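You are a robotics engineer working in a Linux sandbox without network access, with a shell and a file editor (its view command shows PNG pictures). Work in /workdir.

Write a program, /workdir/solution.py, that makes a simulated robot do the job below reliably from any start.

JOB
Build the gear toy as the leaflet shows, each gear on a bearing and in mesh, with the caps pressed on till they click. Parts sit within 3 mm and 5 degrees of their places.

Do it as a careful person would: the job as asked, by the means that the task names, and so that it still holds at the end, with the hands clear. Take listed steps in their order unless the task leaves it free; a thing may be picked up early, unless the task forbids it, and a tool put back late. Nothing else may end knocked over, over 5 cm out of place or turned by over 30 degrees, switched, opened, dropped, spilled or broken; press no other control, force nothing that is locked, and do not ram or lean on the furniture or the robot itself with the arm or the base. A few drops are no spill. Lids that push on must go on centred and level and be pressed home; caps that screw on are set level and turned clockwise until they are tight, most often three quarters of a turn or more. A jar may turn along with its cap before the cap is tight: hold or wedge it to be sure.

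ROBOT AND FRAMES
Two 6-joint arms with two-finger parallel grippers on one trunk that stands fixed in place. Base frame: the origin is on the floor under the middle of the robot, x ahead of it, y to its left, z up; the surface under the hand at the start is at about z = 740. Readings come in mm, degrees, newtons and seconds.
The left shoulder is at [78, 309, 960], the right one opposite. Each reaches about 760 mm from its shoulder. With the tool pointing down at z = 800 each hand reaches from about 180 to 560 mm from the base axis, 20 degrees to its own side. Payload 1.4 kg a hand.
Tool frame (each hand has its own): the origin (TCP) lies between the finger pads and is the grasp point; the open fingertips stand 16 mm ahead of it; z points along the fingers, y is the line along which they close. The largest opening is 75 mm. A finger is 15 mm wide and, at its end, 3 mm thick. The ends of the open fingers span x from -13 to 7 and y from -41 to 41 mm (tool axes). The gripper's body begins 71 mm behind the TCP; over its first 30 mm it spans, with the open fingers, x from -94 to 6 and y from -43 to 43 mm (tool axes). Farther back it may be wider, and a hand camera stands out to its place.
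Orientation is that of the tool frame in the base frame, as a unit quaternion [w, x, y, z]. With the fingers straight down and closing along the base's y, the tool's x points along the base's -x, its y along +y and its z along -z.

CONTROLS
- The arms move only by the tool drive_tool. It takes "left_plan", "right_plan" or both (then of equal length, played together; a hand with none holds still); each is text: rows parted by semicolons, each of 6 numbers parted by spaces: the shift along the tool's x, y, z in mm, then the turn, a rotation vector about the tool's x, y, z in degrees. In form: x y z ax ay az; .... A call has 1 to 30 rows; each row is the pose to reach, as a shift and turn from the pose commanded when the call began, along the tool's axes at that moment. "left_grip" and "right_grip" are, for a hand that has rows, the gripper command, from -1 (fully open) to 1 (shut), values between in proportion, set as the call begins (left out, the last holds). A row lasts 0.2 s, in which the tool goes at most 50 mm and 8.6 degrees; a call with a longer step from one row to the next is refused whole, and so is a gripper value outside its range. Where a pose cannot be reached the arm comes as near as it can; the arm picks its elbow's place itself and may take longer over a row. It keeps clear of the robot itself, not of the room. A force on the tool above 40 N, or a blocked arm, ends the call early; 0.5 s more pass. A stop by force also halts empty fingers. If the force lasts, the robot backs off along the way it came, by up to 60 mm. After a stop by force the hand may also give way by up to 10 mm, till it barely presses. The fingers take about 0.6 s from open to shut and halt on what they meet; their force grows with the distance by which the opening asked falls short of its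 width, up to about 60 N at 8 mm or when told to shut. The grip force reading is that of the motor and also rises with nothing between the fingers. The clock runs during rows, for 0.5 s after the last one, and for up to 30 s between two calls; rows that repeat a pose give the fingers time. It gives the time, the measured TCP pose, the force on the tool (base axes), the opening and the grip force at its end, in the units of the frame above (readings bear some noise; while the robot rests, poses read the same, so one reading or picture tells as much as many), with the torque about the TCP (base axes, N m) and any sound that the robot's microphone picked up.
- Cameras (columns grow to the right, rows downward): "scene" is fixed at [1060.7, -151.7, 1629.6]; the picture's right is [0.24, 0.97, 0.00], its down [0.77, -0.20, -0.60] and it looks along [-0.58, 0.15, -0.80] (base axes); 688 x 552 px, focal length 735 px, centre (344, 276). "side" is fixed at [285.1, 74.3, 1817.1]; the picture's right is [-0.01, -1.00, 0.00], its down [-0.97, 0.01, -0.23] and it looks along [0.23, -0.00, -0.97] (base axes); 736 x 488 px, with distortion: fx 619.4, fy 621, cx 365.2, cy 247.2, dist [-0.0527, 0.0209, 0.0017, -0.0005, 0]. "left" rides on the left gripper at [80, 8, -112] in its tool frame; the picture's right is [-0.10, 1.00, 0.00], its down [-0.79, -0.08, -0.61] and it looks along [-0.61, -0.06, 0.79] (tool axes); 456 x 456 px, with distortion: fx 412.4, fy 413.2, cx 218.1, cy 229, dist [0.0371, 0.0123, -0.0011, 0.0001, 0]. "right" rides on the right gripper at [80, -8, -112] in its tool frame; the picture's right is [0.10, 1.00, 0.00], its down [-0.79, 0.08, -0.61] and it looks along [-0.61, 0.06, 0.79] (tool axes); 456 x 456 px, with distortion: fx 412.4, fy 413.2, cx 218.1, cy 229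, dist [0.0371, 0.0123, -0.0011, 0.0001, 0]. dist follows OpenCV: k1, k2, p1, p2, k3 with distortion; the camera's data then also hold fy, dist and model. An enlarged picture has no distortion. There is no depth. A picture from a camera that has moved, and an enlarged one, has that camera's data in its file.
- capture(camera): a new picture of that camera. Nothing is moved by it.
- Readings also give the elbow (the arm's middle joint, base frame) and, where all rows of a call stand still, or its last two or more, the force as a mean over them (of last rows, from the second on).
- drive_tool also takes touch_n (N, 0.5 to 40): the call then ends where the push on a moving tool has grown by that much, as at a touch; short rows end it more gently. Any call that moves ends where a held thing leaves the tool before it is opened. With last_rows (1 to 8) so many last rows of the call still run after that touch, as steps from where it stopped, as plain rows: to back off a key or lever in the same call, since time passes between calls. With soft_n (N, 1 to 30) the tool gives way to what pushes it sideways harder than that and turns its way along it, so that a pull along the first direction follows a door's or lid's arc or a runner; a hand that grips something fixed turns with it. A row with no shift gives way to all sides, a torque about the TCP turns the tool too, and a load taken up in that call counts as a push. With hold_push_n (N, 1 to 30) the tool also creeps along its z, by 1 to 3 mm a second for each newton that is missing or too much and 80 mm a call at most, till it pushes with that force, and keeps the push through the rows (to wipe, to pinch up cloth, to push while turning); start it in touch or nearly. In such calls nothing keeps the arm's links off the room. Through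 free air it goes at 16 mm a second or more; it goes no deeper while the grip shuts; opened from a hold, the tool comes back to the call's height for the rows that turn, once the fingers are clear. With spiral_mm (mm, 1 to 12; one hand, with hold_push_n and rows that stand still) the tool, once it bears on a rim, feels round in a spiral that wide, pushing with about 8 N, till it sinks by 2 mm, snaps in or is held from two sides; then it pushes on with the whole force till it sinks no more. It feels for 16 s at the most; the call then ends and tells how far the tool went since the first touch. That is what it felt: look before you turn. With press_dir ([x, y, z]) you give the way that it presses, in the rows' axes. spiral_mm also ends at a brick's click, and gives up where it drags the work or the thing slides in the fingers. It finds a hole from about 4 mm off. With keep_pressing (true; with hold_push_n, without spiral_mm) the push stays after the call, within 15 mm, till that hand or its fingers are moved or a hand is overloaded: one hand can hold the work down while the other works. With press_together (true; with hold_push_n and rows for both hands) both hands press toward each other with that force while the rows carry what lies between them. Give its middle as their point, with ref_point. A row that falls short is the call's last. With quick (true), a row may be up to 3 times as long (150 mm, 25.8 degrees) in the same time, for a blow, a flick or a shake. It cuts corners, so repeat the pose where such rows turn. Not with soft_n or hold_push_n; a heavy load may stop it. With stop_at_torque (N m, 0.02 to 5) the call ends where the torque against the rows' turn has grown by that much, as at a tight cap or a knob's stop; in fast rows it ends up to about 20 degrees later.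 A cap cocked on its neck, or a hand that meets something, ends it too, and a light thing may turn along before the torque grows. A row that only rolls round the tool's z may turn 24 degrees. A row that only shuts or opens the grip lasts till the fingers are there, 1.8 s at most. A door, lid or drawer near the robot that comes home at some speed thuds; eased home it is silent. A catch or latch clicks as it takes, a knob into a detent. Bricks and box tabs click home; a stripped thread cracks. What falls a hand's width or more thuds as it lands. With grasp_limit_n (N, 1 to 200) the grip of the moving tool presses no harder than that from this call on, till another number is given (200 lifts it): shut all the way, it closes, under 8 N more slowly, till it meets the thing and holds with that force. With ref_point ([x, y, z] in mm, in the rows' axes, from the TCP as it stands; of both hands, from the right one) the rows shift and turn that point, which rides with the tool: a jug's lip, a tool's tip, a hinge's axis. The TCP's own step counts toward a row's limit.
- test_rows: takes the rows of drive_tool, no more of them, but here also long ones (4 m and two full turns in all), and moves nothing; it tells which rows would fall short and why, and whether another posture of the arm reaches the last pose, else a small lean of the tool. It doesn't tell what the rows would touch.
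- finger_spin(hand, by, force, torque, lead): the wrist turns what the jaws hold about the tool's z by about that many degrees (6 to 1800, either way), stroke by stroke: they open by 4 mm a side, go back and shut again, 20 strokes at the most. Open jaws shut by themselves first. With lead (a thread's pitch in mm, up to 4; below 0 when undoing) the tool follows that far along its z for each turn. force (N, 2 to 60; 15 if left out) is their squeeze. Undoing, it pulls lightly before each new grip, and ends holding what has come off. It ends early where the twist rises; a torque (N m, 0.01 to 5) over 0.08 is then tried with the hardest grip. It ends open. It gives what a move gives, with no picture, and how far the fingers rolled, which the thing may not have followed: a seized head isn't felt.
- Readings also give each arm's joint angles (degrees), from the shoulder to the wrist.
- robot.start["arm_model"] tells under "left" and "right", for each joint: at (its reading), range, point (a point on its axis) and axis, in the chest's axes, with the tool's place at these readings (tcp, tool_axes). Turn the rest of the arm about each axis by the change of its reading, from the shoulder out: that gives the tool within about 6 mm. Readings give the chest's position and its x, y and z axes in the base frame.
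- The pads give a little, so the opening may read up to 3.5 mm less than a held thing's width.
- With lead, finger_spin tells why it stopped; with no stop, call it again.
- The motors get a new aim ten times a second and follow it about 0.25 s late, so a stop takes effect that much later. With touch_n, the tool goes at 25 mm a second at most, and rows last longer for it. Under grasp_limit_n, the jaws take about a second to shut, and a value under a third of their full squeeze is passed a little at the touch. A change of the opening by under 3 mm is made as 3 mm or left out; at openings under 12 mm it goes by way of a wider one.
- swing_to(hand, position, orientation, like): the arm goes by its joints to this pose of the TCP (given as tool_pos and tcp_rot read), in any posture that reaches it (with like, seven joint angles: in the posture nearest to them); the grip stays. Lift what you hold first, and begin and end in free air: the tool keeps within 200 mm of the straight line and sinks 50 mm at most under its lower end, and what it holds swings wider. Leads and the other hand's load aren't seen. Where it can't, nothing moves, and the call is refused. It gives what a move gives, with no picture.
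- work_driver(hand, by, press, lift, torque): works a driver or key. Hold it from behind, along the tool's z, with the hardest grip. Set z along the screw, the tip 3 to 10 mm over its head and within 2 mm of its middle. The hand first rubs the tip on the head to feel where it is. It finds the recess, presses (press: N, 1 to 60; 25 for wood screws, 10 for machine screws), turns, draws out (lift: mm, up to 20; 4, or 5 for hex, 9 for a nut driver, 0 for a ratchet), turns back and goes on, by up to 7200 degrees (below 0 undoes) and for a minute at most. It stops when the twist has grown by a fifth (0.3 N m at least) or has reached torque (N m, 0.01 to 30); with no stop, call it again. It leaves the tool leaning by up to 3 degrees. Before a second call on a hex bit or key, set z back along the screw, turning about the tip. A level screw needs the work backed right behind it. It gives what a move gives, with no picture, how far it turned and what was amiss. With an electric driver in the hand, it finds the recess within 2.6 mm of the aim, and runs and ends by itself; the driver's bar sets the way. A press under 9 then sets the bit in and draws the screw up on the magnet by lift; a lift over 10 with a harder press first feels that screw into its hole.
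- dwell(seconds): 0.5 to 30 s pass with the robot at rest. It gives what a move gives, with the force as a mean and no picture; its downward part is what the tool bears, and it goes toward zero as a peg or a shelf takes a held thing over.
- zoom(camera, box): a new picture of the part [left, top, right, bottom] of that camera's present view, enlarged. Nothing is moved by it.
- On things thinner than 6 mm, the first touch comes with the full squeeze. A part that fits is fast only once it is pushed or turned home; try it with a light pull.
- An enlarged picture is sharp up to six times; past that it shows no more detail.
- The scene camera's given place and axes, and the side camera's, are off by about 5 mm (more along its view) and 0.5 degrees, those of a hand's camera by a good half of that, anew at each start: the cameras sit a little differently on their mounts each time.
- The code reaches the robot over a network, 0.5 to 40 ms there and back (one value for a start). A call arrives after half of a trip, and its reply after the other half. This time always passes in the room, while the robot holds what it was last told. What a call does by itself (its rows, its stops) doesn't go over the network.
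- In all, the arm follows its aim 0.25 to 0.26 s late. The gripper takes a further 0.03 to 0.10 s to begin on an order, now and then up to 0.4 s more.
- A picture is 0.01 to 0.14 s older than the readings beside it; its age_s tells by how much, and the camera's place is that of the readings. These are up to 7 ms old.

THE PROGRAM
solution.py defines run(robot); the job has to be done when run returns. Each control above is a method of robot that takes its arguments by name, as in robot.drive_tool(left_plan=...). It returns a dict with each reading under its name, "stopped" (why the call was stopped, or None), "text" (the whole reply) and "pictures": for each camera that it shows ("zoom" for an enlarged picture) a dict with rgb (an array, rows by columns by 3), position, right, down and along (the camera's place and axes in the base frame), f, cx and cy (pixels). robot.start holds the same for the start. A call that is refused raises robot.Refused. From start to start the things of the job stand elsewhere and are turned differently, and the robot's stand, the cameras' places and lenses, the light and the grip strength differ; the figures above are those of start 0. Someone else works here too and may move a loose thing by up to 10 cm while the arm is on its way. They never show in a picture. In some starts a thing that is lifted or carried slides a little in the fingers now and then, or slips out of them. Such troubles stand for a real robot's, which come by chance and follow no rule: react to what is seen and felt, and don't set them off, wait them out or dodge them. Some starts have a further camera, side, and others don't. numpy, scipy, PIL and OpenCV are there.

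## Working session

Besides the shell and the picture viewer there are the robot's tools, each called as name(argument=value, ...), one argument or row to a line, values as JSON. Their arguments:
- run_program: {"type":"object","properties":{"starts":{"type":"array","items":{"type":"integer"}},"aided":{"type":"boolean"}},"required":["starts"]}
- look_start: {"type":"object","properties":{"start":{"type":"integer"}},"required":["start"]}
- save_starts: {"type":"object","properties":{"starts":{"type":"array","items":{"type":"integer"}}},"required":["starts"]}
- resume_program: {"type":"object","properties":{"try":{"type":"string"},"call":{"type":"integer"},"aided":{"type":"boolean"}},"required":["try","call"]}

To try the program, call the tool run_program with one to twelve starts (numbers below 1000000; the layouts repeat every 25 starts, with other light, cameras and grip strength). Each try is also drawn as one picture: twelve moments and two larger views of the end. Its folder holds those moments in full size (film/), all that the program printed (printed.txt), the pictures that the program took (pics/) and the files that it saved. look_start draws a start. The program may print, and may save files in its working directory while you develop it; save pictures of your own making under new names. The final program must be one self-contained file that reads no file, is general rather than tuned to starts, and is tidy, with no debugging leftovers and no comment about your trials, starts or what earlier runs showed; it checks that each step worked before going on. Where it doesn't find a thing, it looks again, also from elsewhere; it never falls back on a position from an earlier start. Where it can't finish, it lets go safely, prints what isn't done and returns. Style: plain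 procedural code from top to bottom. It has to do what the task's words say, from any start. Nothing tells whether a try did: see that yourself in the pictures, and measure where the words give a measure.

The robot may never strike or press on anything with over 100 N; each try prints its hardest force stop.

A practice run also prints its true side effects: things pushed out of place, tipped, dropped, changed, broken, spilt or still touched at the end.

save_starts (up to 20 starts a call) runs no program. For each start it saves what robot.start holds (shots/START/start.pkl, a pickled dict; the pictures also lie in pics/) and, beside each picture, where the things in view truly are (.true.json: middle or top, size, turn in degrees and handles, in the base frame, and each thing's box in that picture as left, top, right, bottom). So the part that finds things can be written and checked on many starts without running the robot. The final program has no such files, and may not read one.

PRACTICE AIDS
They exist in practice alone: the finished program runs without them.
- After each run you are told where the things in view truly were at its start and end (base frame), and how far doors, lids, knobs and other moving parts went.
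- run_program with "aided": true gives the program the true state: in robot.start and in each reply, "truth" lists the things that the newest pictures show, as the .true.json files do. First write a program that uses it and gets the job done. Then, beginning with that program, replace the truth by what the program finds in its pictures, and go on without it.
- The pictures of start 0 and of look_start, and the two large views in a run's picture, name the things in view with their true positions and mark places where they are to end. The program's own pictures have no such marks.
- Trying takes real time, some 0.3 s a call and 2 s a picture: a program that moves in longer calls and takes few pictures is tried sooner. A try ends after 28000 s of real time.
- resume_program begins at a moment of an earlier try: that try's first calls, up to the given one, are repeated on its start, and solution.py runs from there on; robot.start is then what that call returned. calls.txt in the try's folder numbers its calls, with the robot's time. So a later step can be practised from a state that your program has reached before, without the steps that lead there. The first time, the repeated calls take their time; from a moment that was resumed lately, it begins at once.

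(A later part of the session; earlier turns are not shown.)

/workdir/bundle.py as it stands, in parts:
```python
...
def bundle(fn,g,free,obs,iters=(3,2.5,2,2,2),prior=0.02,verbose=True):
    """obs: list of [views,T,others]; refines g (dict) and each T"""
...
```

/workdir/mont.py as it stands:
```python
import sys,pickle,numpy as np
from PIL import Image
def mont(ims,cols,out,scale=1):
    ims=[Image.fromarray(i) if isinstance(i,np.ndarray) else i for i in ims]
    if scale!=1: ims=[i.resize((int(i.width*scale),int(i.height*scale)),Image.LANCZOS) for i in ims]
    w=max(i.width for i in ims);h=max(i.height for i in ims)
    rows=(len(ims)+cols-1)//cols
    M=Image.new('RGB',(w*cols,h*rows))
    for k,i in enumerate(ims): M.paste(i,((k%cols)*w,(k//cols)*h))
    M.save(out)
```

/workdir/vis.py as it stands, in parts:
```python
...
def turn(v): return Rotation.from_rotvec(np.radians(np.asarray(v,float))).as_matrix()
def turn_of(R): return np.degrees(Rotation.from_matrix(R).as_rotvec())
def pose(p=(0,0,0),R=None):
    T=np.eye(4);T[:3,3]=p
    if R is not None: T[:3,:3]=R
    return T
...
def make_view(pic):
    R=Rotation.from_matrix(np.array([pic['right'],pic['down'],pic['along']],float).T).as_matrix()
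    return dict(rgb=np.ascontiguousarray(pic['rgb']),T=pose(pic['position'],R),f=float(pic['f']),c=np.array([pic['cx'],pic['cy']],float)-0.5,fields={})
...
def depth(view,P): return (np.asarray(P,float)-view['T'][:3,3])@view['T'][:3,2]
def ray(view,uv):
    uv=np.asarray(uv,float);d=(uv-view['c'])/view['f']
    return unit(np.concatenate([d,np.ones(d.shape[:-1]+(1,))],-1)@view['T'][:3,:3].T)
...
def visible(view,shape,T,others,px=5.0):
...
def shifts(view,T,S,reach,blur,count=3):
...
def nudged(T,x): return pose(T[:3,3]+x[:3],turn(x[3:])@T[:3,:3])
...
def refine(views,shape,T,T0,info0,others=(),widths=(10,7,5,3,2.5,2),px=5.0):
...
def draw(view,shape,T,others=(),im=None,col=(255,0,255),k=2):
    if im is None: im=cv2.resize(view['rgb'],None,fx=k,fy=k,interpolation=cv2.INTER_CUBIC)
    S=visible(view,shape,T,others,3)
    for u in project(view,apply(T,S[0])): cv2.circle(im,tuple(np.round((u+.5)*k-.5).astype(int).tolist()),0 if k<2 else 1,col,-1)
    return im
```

View /workdir/m1.png

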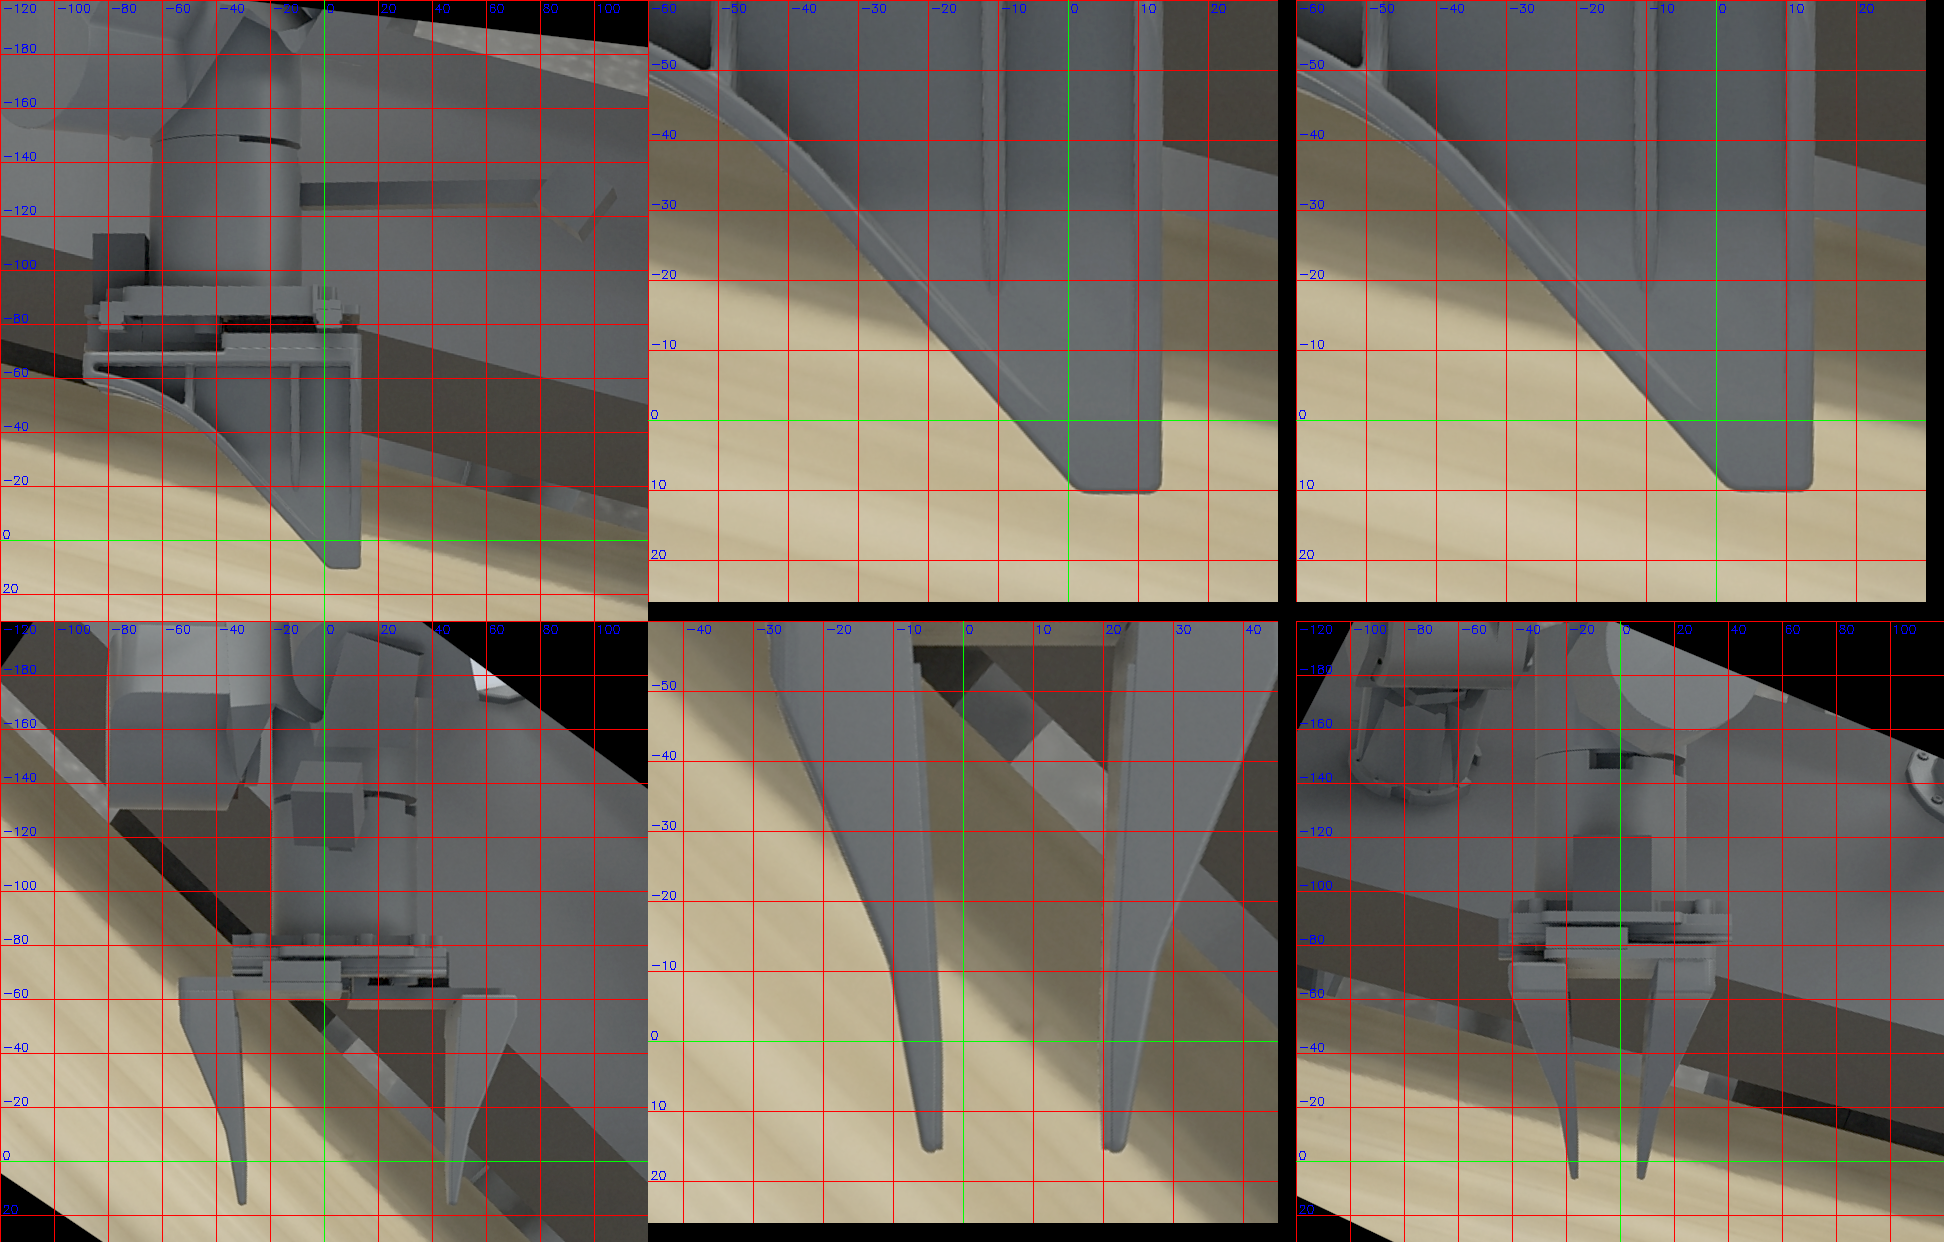

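```bash
cd /workdir
cat > t8.py <<'EOF'
from mont import *
from vis import *
S=[pickle.load(open(f'shots/{i}/start.pkl','rb')) for i in range(13)]
np.set_printoptions(precision=0,suppress=True)
def onz(v,uv,z):
    d=ray(v,uv);e=v['T'][:3,3];return e+d*(z-e[2])/d[2]
def und(p,uv):
    K=np.array([[p['f'],0,p['cx']],[0,p['fy'],p['cy']],[0,0,1]]);return cv2.undistortPoints(np.array([[uv]],float),K,p['dist'])[0,0]*p['f']+[p['cx'],p['cy']]
def tri(*rays):
    A=sum(np.eye(3)-np.outer(d,d) for e,d in rays);return np.linalg.solve(A,sum((np.eye(3)-np.outer(d,d))@e for e,d in rays))
v=make_view(S[0]['pictures']['scene']);p=S[0]['pictures']['side'];w=make_view(p)
print('mat0',[onz(v,u,749) for u in ((80,312),(553,221),(640,380),(91,510))])
print('leaf foot',[onz(w,und(p,u),742) for u in ((316,163),(545,162))])
print('leaf top',tri((w['T'][:3,3],ray(w,und(p,(304,8)))),(v['T'][:3,3],ray(v,(623,448)))),tri((w['T'][:3,3],ray(w,und(p,(579,7)))),(v['T'][:3,3],ray(v,(166,552)))))
v=make_view(S[1]['pictures']['scene']);print('1 foot',[onz(v,u,742) for u in ((415,207),(519,377))],'mat',[onz(v,u,749) for u in ((228,187),(372,154),(544,462))])
v=make_view(S[4]['pictures']['scene']);print('4 foot',[onz(v,u,742) for u in ((415,1001-552),)],'mat',[onz(v,u,749) for u in ((200,931-552),(322,1058-552),(480,762-552))],'table',[onz(v,u,740) for u in ((0,912-552),(440,693-552))])
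v=make_view(S[8]['pictures']['scene']);print('8 mat',[onz(v,u,749) for u in ((823-688,312),(831-688,479),(1231-688,238))],'table',[onz(v,u,740) for u in ((696-688,231),(1294-688,140))])
EOF
python3 t8.py
cat > shapes.py <<'EOF'
from vis import *
def spacer_shape(g):
    h=g['h']/2;r=g['r'];c=g['c']
    return dict(rings=[(0,0,r,s*(h-c),1) for s in (-1,1)]+[(0,0,r-g['c2'],s*h,.4) for s in (-1,1)]+[(0,0,g['bore'],s*(h-g['c3']),1) for s in (-1,1)],tubes=[(0,0,r,c-h,h-c,1.5)],solids=[(0,0,r,c-h,h-g['c3']-.1 if 0 else h-c)])
def bearing_shape(g):
    h=g['h']/2;r=g['r'];c=g['c']
    return dict(rings=[x for s in (-1,1) for x in [(0,0,r,s*(h-c),1),(0,0,g['r1'],s*h,1),(0,0,g['r2'],s*(h-g['z2']),1),(0,0,g['bore'],s*(h-g['z3']),.7)]],tubes=[(0,0,r,c-h,h-c,1.5)],solids=[(0,0,r,c-h,h-max(c,g['z2'],g['z3'])*0-.9)])
def cap_shape(g):
    h=g['h']/2;r=g['r'];c=g['c']
    return dict(rings=[(0,0,g['r0'],-h+g['c0'],1),(0,0,r,h-c,1),(0,0,g['top'],h,1)],tubes=[(0,0,g['r1'],-h+g['c0'],h-c,1.5)],solids=[(0,0,r-.1,-h+g['c0'],h-c),(0,0,g['top'],0,h)])
def teeth(n,prof,z0,z1,ph,w,low):
    L=[]
    for k in range(n):
        a=np.radians(ph+k*360/n);c,s=np.cos(a),np.sin(a)
        for sg in (-1,1):
            O=[(r*c-sg*y*s,r*s+sg*y*c) for r,y in prof]
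            L+=[(O[i]+(z1,),O[i+1]+(z1,),w) for i in range(len(O)-1)]
            if low: L.append((O[0]+(z0,),O[-1]+(z0,),w*low))
        L.append(((prof[-1][0]*c,prof[-1][0]*s,z0),(prof[-1][0]*c,prof[-1][0]*s,z1),w*.5))
    return L
def gear_shape(g,crank=False):
    z0=-13;zt=z0+g['tz'];zd=z0+g['dz']
    sh=dict(rings=[(0,0,g['root'],zd,1),(0,0,g['bore'],13-g['bz'],2)],tubes=[],solids=[(0,0,g['root'],z0,zt-.1),(0,0,g['hub'],z0,12.2)])
    sh['lines']=teeth(22,[(g['root'],g['w0']),(g['r1'],g['w1']),(g['tip'],g['w2'])],z0+g['b'],zt,0,1,.5)
    if crank:
        sh['rings']+=[(0,0,g['hub'],13-g['hc'],1),(0,0,g['hub'],zd,.5),(g['hx'],g['hy'],g['hr'],g['ht']-1.5,1),(g['hx'],g['hy'],g['hr2'],g['ht'],1),(g['hx'],g['hy'],g['hr0'],zd,1)]
        sh['tubes']+=[(0,0,g['hub'],zd,13-g['hc'],1),(g['hx'],g['hy'],g['hr'],g['ht']-13,g['ht']-1.5,1),(g['hx'],g['hy'],g['hr0'],zd,zd+12,1)]
        sh['solids']+=[(g['hx'],g['hy'],g['hr0'],zd,g['ht']),(g['hx'],g['hy'],g['hr'],g['ht']-13,g['ht']-1.5)]
    else:
        sh['lines']+=teeth(10,[(g['hub'],g['v0']),(g['p1'],g['v1']),(g['ptip'],g['v2'])],zd,13-g['pz'],g['ph'],1,0)
        sh['solids'].append((0,0,g['hub']+3,z0,9))
    return sh
EOF
cat > t9.py <<'EOF'
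from shapes import *
from mont import *
from bundle import bundle
L=pickle.load(open('runs/006_start0/log.pkl','rb'))
def views(n):
    o=[]
    for l in L:
        if l['name']==n and l['h']!='scene':
            v=make_view(l['pic']);v['T']=l['E']@v['T'];o.append((v,l['P']))
    return o
def loc(v,sh,T0,yaws=(0,)):
    info=np.diag([1/25,1/25,1/25,1,1,1e-2]);best=None
    for y in yaws:
        T1=pose(T0[:3,3],T0[:3,:3]@turn([0,0,y]));S=visible(v,sh,T1,())
        for s in shifts(v,T1,S,80,3.0,2):
            T=nudged(T1,np.r_[v['T'][:3,:2]@s*depth(v,T1[:3,3])/v['f'],0,0,0])
            r=refine([v],sh,T,T,info,(),(16,12,10,7,5,3,2.5,2))
            if best is None or r[1]>best[1]: best=r
    return best
ims=[]
GG=dict(tz=8,dz=8,root=24.3,bore=4.2,bz=.7,hub=9,w0=1.8,r1=27.5,w1=1.4,tip=29.5,w2=.5,b=0,v0=1,p1=12.5,v1=.9,ptip=14.5,v2=.3,pz=.3,ph=0)
GC=dict(GG,hub=10,hc=.5,hx=19.5,hy=0,hr=4,hr2=2.6,hr0=3.3,ht=25)
for n,fn,g,fix,yaws in (('green',spacer_shape,dict(h=33,r=8,c=.5,c2=.5,bore=4.2,c3=.5),('h',),(0,)),('bearing',bearing_shape,dict(h=7,r=11,c=.6,r1=9,r2=6,z2=.5,bore=4.2,z3=.5),('r',),(0,)),('cap',cap_shape,dict(h=14,r=9,r1=9,r0=9,c=2,c0=.2,top=7),('r',),(0,)),
   ('gear',gear_shape,GG,('tip',),(-16,)),('crank',lambda g:gear_shape(g,True),GC,('tip','v0','p1','v1','ptip','v2','pz','ph'),(-106,))):
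    obs=[]
    for v,P in views(n)+(views('ogear') if n=='gear' else []):
        P=P.copy()
        if n=='crank': P[2]=762
        T,sc,_=loc(v,fn(g),pose(P),yaws if not(n=='gear' and P[0]<450) else (-9,));obs.append([[v],T,()])
    g=bundle(fn,g,[k for k in g if k not in fix],obs,iters=(6,6,5,5,4,4,3,3,3,2.5,2.5,2,2,2),verbose=False)
    print(n,{k:round(x,2) for k,x in g.items()})
    for o in obs[::2]: print('   ',o[1][:3,3].round(1),turn_of(o[1][:3,:3]).round(1),round(refine(o[0],fn(g),o[1],o[1],np.eye(6),(),(2,))[1],2))
    ims.append(draw(obs[-2][0][0],fn(g),obs[-2][1])[::-1,::-1])
mont(ims[1:],2,'m1.png',0.75)
EOF
python3 t9.py
```

```text
mat0 [array([ 387., -375.,  749.]), array([392., 361., 749.]), array([686., 357., 749.]), array([ 686., -372.,  749.])]
leaf foot [array([704., 160., 742.]), array([ 702., -265.,  742.])]
leaf top [ 853.  162. 1001.] [ 847. -251. 1010.]
1 foot [array([736., 311., 742.]), array([ 735., -117.,  742.])] mat [array([391., 487., 749.]), array([712., 493., 749.]), array([ 693., -261.,  749.])]
4 foot [array([ 713., -258.,  742.])] mat [array([ 400., -423.,  749.]), array([ 694., -416.,  749.]), array([380., 318., 749.])] table [array([ 134., -648.,  740.]), array([ 70., 539., 740.])]
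8 mat [array([ 389., -371.,  749.]), array([ 690., -372.,  749.]), array([401., 369., 749.])] table [array([ 119., -599.,  740.]), array([147., 649., 740.])]
green {'h': 33, 'r': 7.87, 'c': 0.46, 'c2': 0.56, 'bore': 4.07, 'c3': 0.68}
    [ 499.7 -338.1  764.9] [0.3 0.6 0. ] 0.88
    [ 501.4 -337.2  764.9] [ 0.  -0.3  0. ] 0.91
    [ 501.6 -338.6  764.8] [-0.7 -0.2 -0. ] 0.92
bearing {'h': 7.12, 'r': 11, 'c': 0.53, 'r1': 8.91, 'r2': 5.94, 'z2': 0.42, 'bore': 4.06, 'z3': -0.01}
    [ 552.6 -248.   758.5] [0.2 0.3 0. ] 0.73
    [ 554.8 -247.7  758.4] [0.2 0.4 0. ] 0.85
    [ 554.9 -250.4  758.7] [-0.   0.5  0. ] 0.83
cap {'h': 14.03, 'r': 9, 'r1': 9.0, 'r0': 9.0, 'c': 2.02, 'c0': 0.14, 'top': 7.0}
    [ 419.1 -142.   755.8] [0.4 0.8 0. ] 0.85
    [ 421.9 -142.   755.1] [0.3 0.7 0. ] 0.72
    [ 420.5 -139.5  754.9] [0.4 0.5 0. ] 0.76
    [ 421.3 -139.8  754.5] [ 0.2  0.5 -0. ] 0.75
gear {'tz': 8.03, 'dz': 7.5, 'root': 24.16, 'bore': 4.24, 'bz': 0.92, 'hub': 8.99, 'w0': 2.08, 'r1': 27.08, 'w1': 1.59, 'tip': 29.5, 'w2': 0.55, 'b': 0.77, 'v0': 0.47, 'p1': 12.16, 'v1': 0.49, 'ptip': 14.6, 'v2': 0.25, 'pz': 0.22, 'ph': 0.0}
    [528.9 241.4 761. ] [ -0.1   0.3 -15.6] 0.7
    [530.1 243.4 760.4] [ -0.   -0.  -15.6] 0.61
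    [530.6 242.9 760.1] [ -0.2   0.  -16. ] 0.59
    [404.5 183.1 762.1] [ 0.1  0.7 -9. ] 0.73
    [407.5 181.  761.3] [-0.2  0.2 -9.2] 0.67
    [406.3 179.8 760. ] [-0.2  0.2 -8.9] 0.59
    [407.6 181.1 760.9] [-0.2  0.1 -9. ] 0.6
crank {'tz': 7.96, 'dz': 8.01, 'root': 24.11, 'bore': 4.24, 'bz': 0.93, 'hub': 10.36, 'w0': 2.1, 'r1': 27.15, 'w1': 1.59, 'tip': 29.5, 'w2': 0.57, 'b': 0.75, 'v0': 1, 'p1': 12.5, 'v1': 0.9, 'ptip': 14.5, 'v2': 0.3, 'pz': 0.3, 'ph': 0, 'hc': 0.73, 'hx': 19.3, 'hy': -0.03, 'hr': 4.44, 'hr2': 2.96, 'hr0': 3.47, 'ht': 24.64}
    [400.6 292.1 761.8] [  -0.5    0.4 -105.8] 0.7
    [404.3 291.7 761. ] [-2.00e-01  1.00e-01 -1.06e+02] 0.72
    [403.7 289.5 759.9] [-1.000e-01  1.000e-01 -1.058e+02] 0.67
    [404.1 290.7 760.8] [-2.00e-01  1.00e-01 -1.06e+02] 0.66
```

View /workdir/m1.png

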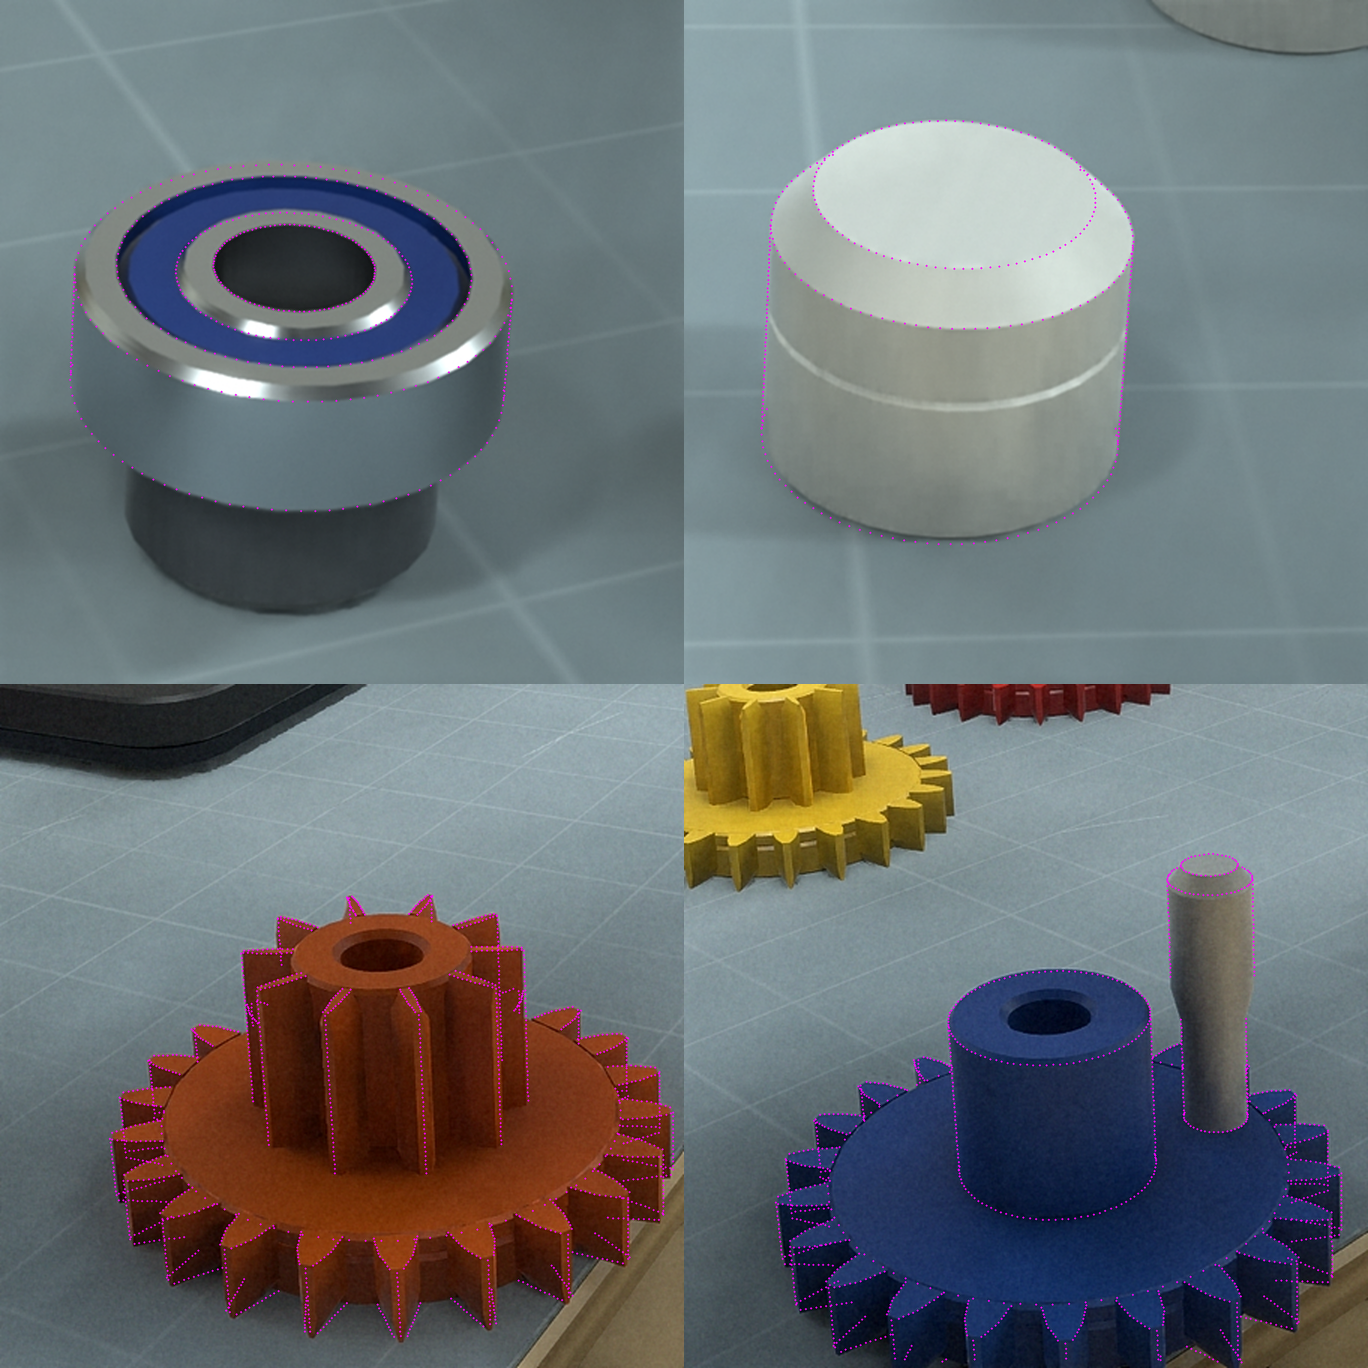

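```bash
cd /workdir && ls && cat vis.py
```

```text
__pycache__
bundle.py
cal.pkl
kin.py
m1.png
m2.png
mont.py
pics
runs
shapes.py
shots
solution.py
start0
t1.py
t2.py
t3.py
t4.py
t5.py
t6.py
t7.py
t8.py
t9.py
vis.py
import numpy as np,cv2
from scipy.spatial.transform import Rotation
cv2.setNumThreads(1)
def turn(v): return Rotation.from_rotvec(np.radians(np.asarray(v,float))).as_matrix()
def turn_of(R): return np.degrees(Rotation.from_matrix(R).as_rotvec())
def pose(p=(0,0,0),R=None):
    T=np.eye(4);T[:3,3]=p
    if R is not None: T[:3,:3]=R
    return T
inv=np.linalg.inv
def apply(T,P): return np.asarray(P,float)@T[:3,:3].T+T[:3,3]
def unit(v): return v/np.maximum(np.linalg.norm(v,axis=-1,keepdims=True),1e-9)
def make_view(pic):
    R=Rotation.from_matrix(np.array([pic['right'],pic['down'],pic['along']],float).T).as_matrix()
    return dict(rgb=np.ascontiguousarray(pic['rgb']),T=pose(pic['position'],R),f=float(pic['f']),c=np.array([pic['cx'],pic['cy']],float)-0.5,fields={})
def project(view,P):
    X=(np.asarray(P,float)-view['T'][:3,3])@view['T'][:3,:3]
    return X[...,:2]/np.maximum(X[...,2:],1.0)*view['f']+view['c']
def depth(view,P): return (np.asarray(P,float)-view['T'][:3,3])@view['T'][:3,2]
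def ray(view,uv):
    uv=np.asarray(uv,float);d=(uv-view['c'])/view['f']
    return unit(np.concatenate([d,np.ones(d.shape[:-1]+(1,))],-1)@view['T'][:3,:3].T)
def field(view,blur):
    """two-channel edge field (double angle) and strength"""
    if blur not in view['fields']:
        if 'lab' not in view:
            view['lab']=cv2.cvtColor(view['rgb'].astype(np.float32)/255,cv2.COLOR_RGB2Lab)
        im=cv2.GaussianBlur(view['lab'],(0,0),blur)
        gx=cv2.Sobel(im,cv2.CV_32F,1,0,scale=1/8);gy=cv2.Sobel(im,cv2.CV_32F,0,1,scale=1/8)
        w=np.float32([[1,.6,.6]])
        xx,yy,xy=(cv2.transform(a,w) for a in (gx*gx,gy*gy,gx*gy))
        c,s=xx-yy,2*xy
        m=np.sqrt(np.hypot(c,s))+1e-6
        floor=max(2.0*float(np.percentile(m[::3,::3],30)),0.5/blur)
        view['fields'][blur]=np.dstack([c/m/floor,s/m/floor])
    return view['fields'][blur]
def lookup(im,uv):
    return cv2.remap(im,uv.astype(np.float32),None,cv2.INTER_LINEAR,borderMode=cv2.BORDER_CONSTANT)
def strength(view,blur,uv,n):
    """edge strength across n at uv (N,K,2)"""
    v=lookup(field(view,blur),uv)
    a=v[...,0]*(n[:,0]**2-n[:,1]**2)[:,None]+v[...,1]*(2*n[:,0]*n[:,1])[:,None]
    return np.maximum(a,0)*np.maximum(a,0)/(np.hypot(v[...,0],v[...,1])+1e-6)
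# shapes: dict(rings=[(x,y,r,z,w)], tubes=[(x,y,r,z0,z1,w)] (silhouettes), lines=[(p,q,w)], solids=[(x,y,r,z0,z1)], hulls=[planes])
def samples(shape,eye,step):
    P,D,W,K=[],[],[],[]
    for k,(x,y,r,z,w) in enumerate(shape.get('rings',())):
        n=int(np.clip(2*np.pi*r/step,10,100));a=(np.arange(n)+.5)*2*np.pi/n
        P.append(np.c_[x+r*np.cos(a),y+r*np.sin(a),np.full(n,z)]);D.append(np.c_[-np.sin(a),np.cos(a),np.zeros(n)]);W.append(np.full(n,w));K.append(np.full(n,k))
    lines=[(p,q,w,100+k) for k,(p,q,w) in enumerate(shape.get('lines',()))]
    for k,(x,y,r,z0,z1,w) in enumerate(shape.get('tubes',())):
        d=np.hypot(eye[0]-x,eye[1]-y)
        if d>1.5*r:
            for s in (-1,1):
                a=np.arctan2(eye[1]-y,eye[0]-x)+s*np.arccos(r/d);u,v=x+r*np.cos(a),y+r*np.sin(a)
                lines.append(((u,v,z0),(u,v,z1),w,50+k))
    if lines:
        p,q,w,k=(np.array([l[i] for l in lines],float) for i in range(4))
        L=np.linalg.norm(q-p,axis=1);n=np.clip(L/step,1,60).astype(int);i=np.repeat(np.arange(len(L)),n)
        t=(np.arange(n.sum())-np.repeat(np.cumsum(n)-n,n)+.5)/n[i]
        P.append(p[i]+t[:,None]*(q-p)[i]);D.append(unit(q-p)[i]);W.append(w[i]*np.minimum(1,L[i]/step));K.append(k[i].astype(int))
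    return np.concatenate(P),np.concatenate(D),np.concatenate(W),np.concatenate(K)
def hidden(shape,T,P,eye,grow):
    Ti=inv(T);P=apply(Ti,P);D=apply(Ti,eye)-P;out=np.zeros(len(P),bool)
    D=np.where(np.abs(D)<1e-6,1e-6,D)
    if len(shape.get('solids',())):
        x,y,r,z0,z1=np.array(shape['solids'],float).T[:,:,None]
        u,v=P[:,0]-x,P[:,1]-y;a=D[:,0]**2+D[:,1]**2;b=u*D[:,0]+v*D[:,1]
        disc=b*b-a*(u*u+v*v-(r+grow)**2);root=np.sqrt(np.maximum(disc,0))
        ta,tb=(z0-grow-P[:,2])/D[:,2],(z1+grow-P[:,2])/D[:,2]
        lo=np.maximum(np.maximum((-b-root)/a,np.minimum(ta,tb)),0);hi=np.minimum(np.minimum((-b+root)/a,np.maximum(ta,tb)),1)
        out|=((disc>0)&(lo<hi)).any(0)
    for H in shape.get('hulls',()):
        num=-(P@H[:,:3].T+H[:,3]-grow);den=D@H[:,:3].T;den=np.where(np.abs(den)<1e-9,1e-9,den);t=num/den
        out|=np.maximum(np.where(den<0,t,0).max(1),0)<np.where(den>0,t,1).min(1).clip(None,1)
    return out
def visible(view,shape,T,others,px=5.0):
    eye=view['T'][:3,3];dist=max(np.linalg.norm(T[:3,3]-eye),60)
    P,D,W,K=samples(shape,apply(inv(T),eye),px*dist/view['f'])
    Q=apply(T,P);uv=project(view,Q);h,w=view['rgb'].shape[:2]
    ok=(depth(view,Q)>20)&(uv>3).all(1)&(uv[:,0]<w-4)&(uv[:,1]<h-4)
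    ok&=np.linalg.norm(np.cross(D@T[:3,:3].T,unit(Q-eye)),axis=1)>0.15
    P,D,W,K,Q=P[ok],D[ok],W[ok],K[ok],Q[ok]
    ok=~hidden(shape,T,Q,eye,-0.12)
    for s,To,grow in others: ok&=~hidden(s,To,Q,eye,grow)
    return P[ok],D[ok],W[ok],K[ok]
def image_of(view,T,P,D):
    Q=apply(T,P);uv=project(view,Q);t=unit(project(view,Q+0.1*D@T[:3,:3].T)-uv)
    return Q,uv,np.c_[-t[:,1],t[:,0]]
def squash(g): return g*g/(g*g+4.0)
def edge_score(view,T,S,blur=0.9,slack=0.7):
    if len(S[0])<4: return 0.0
    _,uv,n=image_of(view,T,S[0],S[1]);s=np.array([-slack,0,slack,-3.5*blur,3.5*blur])
    g=strength(view,blur,uv[:,None]+s[None,:,None]*n[:,None],n)
    on=g[:,:3].max(1);off=g[:,3:].mean(1)
    return float(np.average(squash(on)*np.clip(1.5*(1-off/(on+1e-6)),0,1),weights=S[2]))
def shifts(view,T,S,reach,blur,count=3):
    _,uv,n=image_of(view,T,S[0],S[1]);F=field(view,blur);m=np.hypot(F[...,0],F[...,1])[...,None]+1e-6
    F=F/m*squash(m);reach=int(reach)
    F=cv2.copyMakeBorder(F,reach,reach,reach,reach,cv2.BORDER_CONSTANT)
    ij=np.round(uv).astype(int);lo=ij.min(0);hi=ij.max(0)+1
    t=np.zeros((hi[1]-lo[1],hi[0]-lo[0],2),np.float32)
    np.add.at(t,(ij[:,1]-lo[1],ij[:,0]-lo[0]),np.c_[n[:,0]**2-n[:,1]**2,2*n[:,0]*n[:,1]]*(S[2]/S[2].sum())[:,None])
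    sc=cv2.matchTemplate(np.ascontiguousarray(F[lo[1]:hi[1]+2*reach,lo[0]:hi[0]+2*reach]),t,cv2.TM_CCORR)
    peak=(sc==cv2.dilate(sc,np.ones((2*int(2*blur)+1,)*2,np.uint8)))
    y,x=np.nonzero(peak);o=np.argsort(-sc[y,x])[:count]
    return np.c_[x[o],y[o]]-reach
def nudged(T,x): return pose(T[:3,3]+x[:3],turn(x[3:])@T[:3,:3])
def offset(T,T0): return np.r_[T[:3,3]-T0[:3,3],turn_of(T[:3,:3]@T0[:3,:3].T)]
def match(view,T,S,width):
    Q,uv,n=image_of(view,T,S[0],S[1]);blur=0.9 if width<5 else 1.6
    s=np.arange(-np.ceil(width)-1,np.ceil(width)+1.5,1.0)
    g=strength(view,blur,uv[:,None]+s[None,:,None]*n[:,None],n)
    a,b,c=g[:,:-2],g[:,1:-1],g[:,2:]
    good=np.where((b>=a)&(b>c),np.sqrt(b)*squash(b)*np.exp(-2*(s[1:-1]/width)**2),0)
    k=good.argmax(1);i=np.arange(len(k));a,b,c=a[i,k],b[i,k],c[i,k]
    e=s[1:-1][k]+0.5*(a-c)/np.minimum(a-2*b+c,-1e-6)
    w=np.where(good[i,k]>0,S[2]*squash(b),0)
    X=(Q-view['T'][:3,3])@view['T'][:3,:3]
    G=np.c_[n,-(n*X[:,:2]).sum(1)/X[:,2]]*(view['f']/X[:,2:])@view['T'][:3,:3].T
    return np.where(w>0,e,0),w,np.c_[G,np.radians(np.cross(Q-T[:3,3],G))]
def refine(views,shape,T,T0,info0,others=(),widths=(10,7,5,3,2.5,2),px=5.0):
    for width in widths:
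        S=[visible(v,shape,T,others,px) for v in views]
        M=[match(v,T,s,width) for v,s in zip(views,S) if len(s[0])>3]
        if not M: return T,0.0,info0
        e,w,J=(np.concatenate([m[i] for m in M]) for i in range(3))
        x=np.zeros(6);x0=offset(T0,T)
        for scale in (width/2,width/3,width/4,width/4):
            wr=w/(1+((e-J@x)/scale)**2)**2/max(width/2,1)**2
            info=J.T@(J*wr[:,None])+info0
            x=np.linalg.solve(info,J.T@(wr*e)+info0@x0)
        T=nudged(T,x)
    n=np.array([s[2].sum() for s in S])
    return T,float(np.array([edge_score(v,T,s) for v,s in zip(views,S)])@n/max(n.sum(),1e-6)),info
def draw(view,shape,T,others=(),im=None,col=(255,0,255),k=2):
    if im is None: im=cv2.resize(view['rgb'],None,fx=k,fy=k,interpolation=cv2.INTER_CUBIC)
    S=visible(view,shape,T,others,3)
    for u in project(view,apply(T,S[0])): cv2.circle(im,tuple(np.round((u+.5)*k-.5).astype(int).tolist()),0 if k<2 else 1,col,-1)
    return im
```

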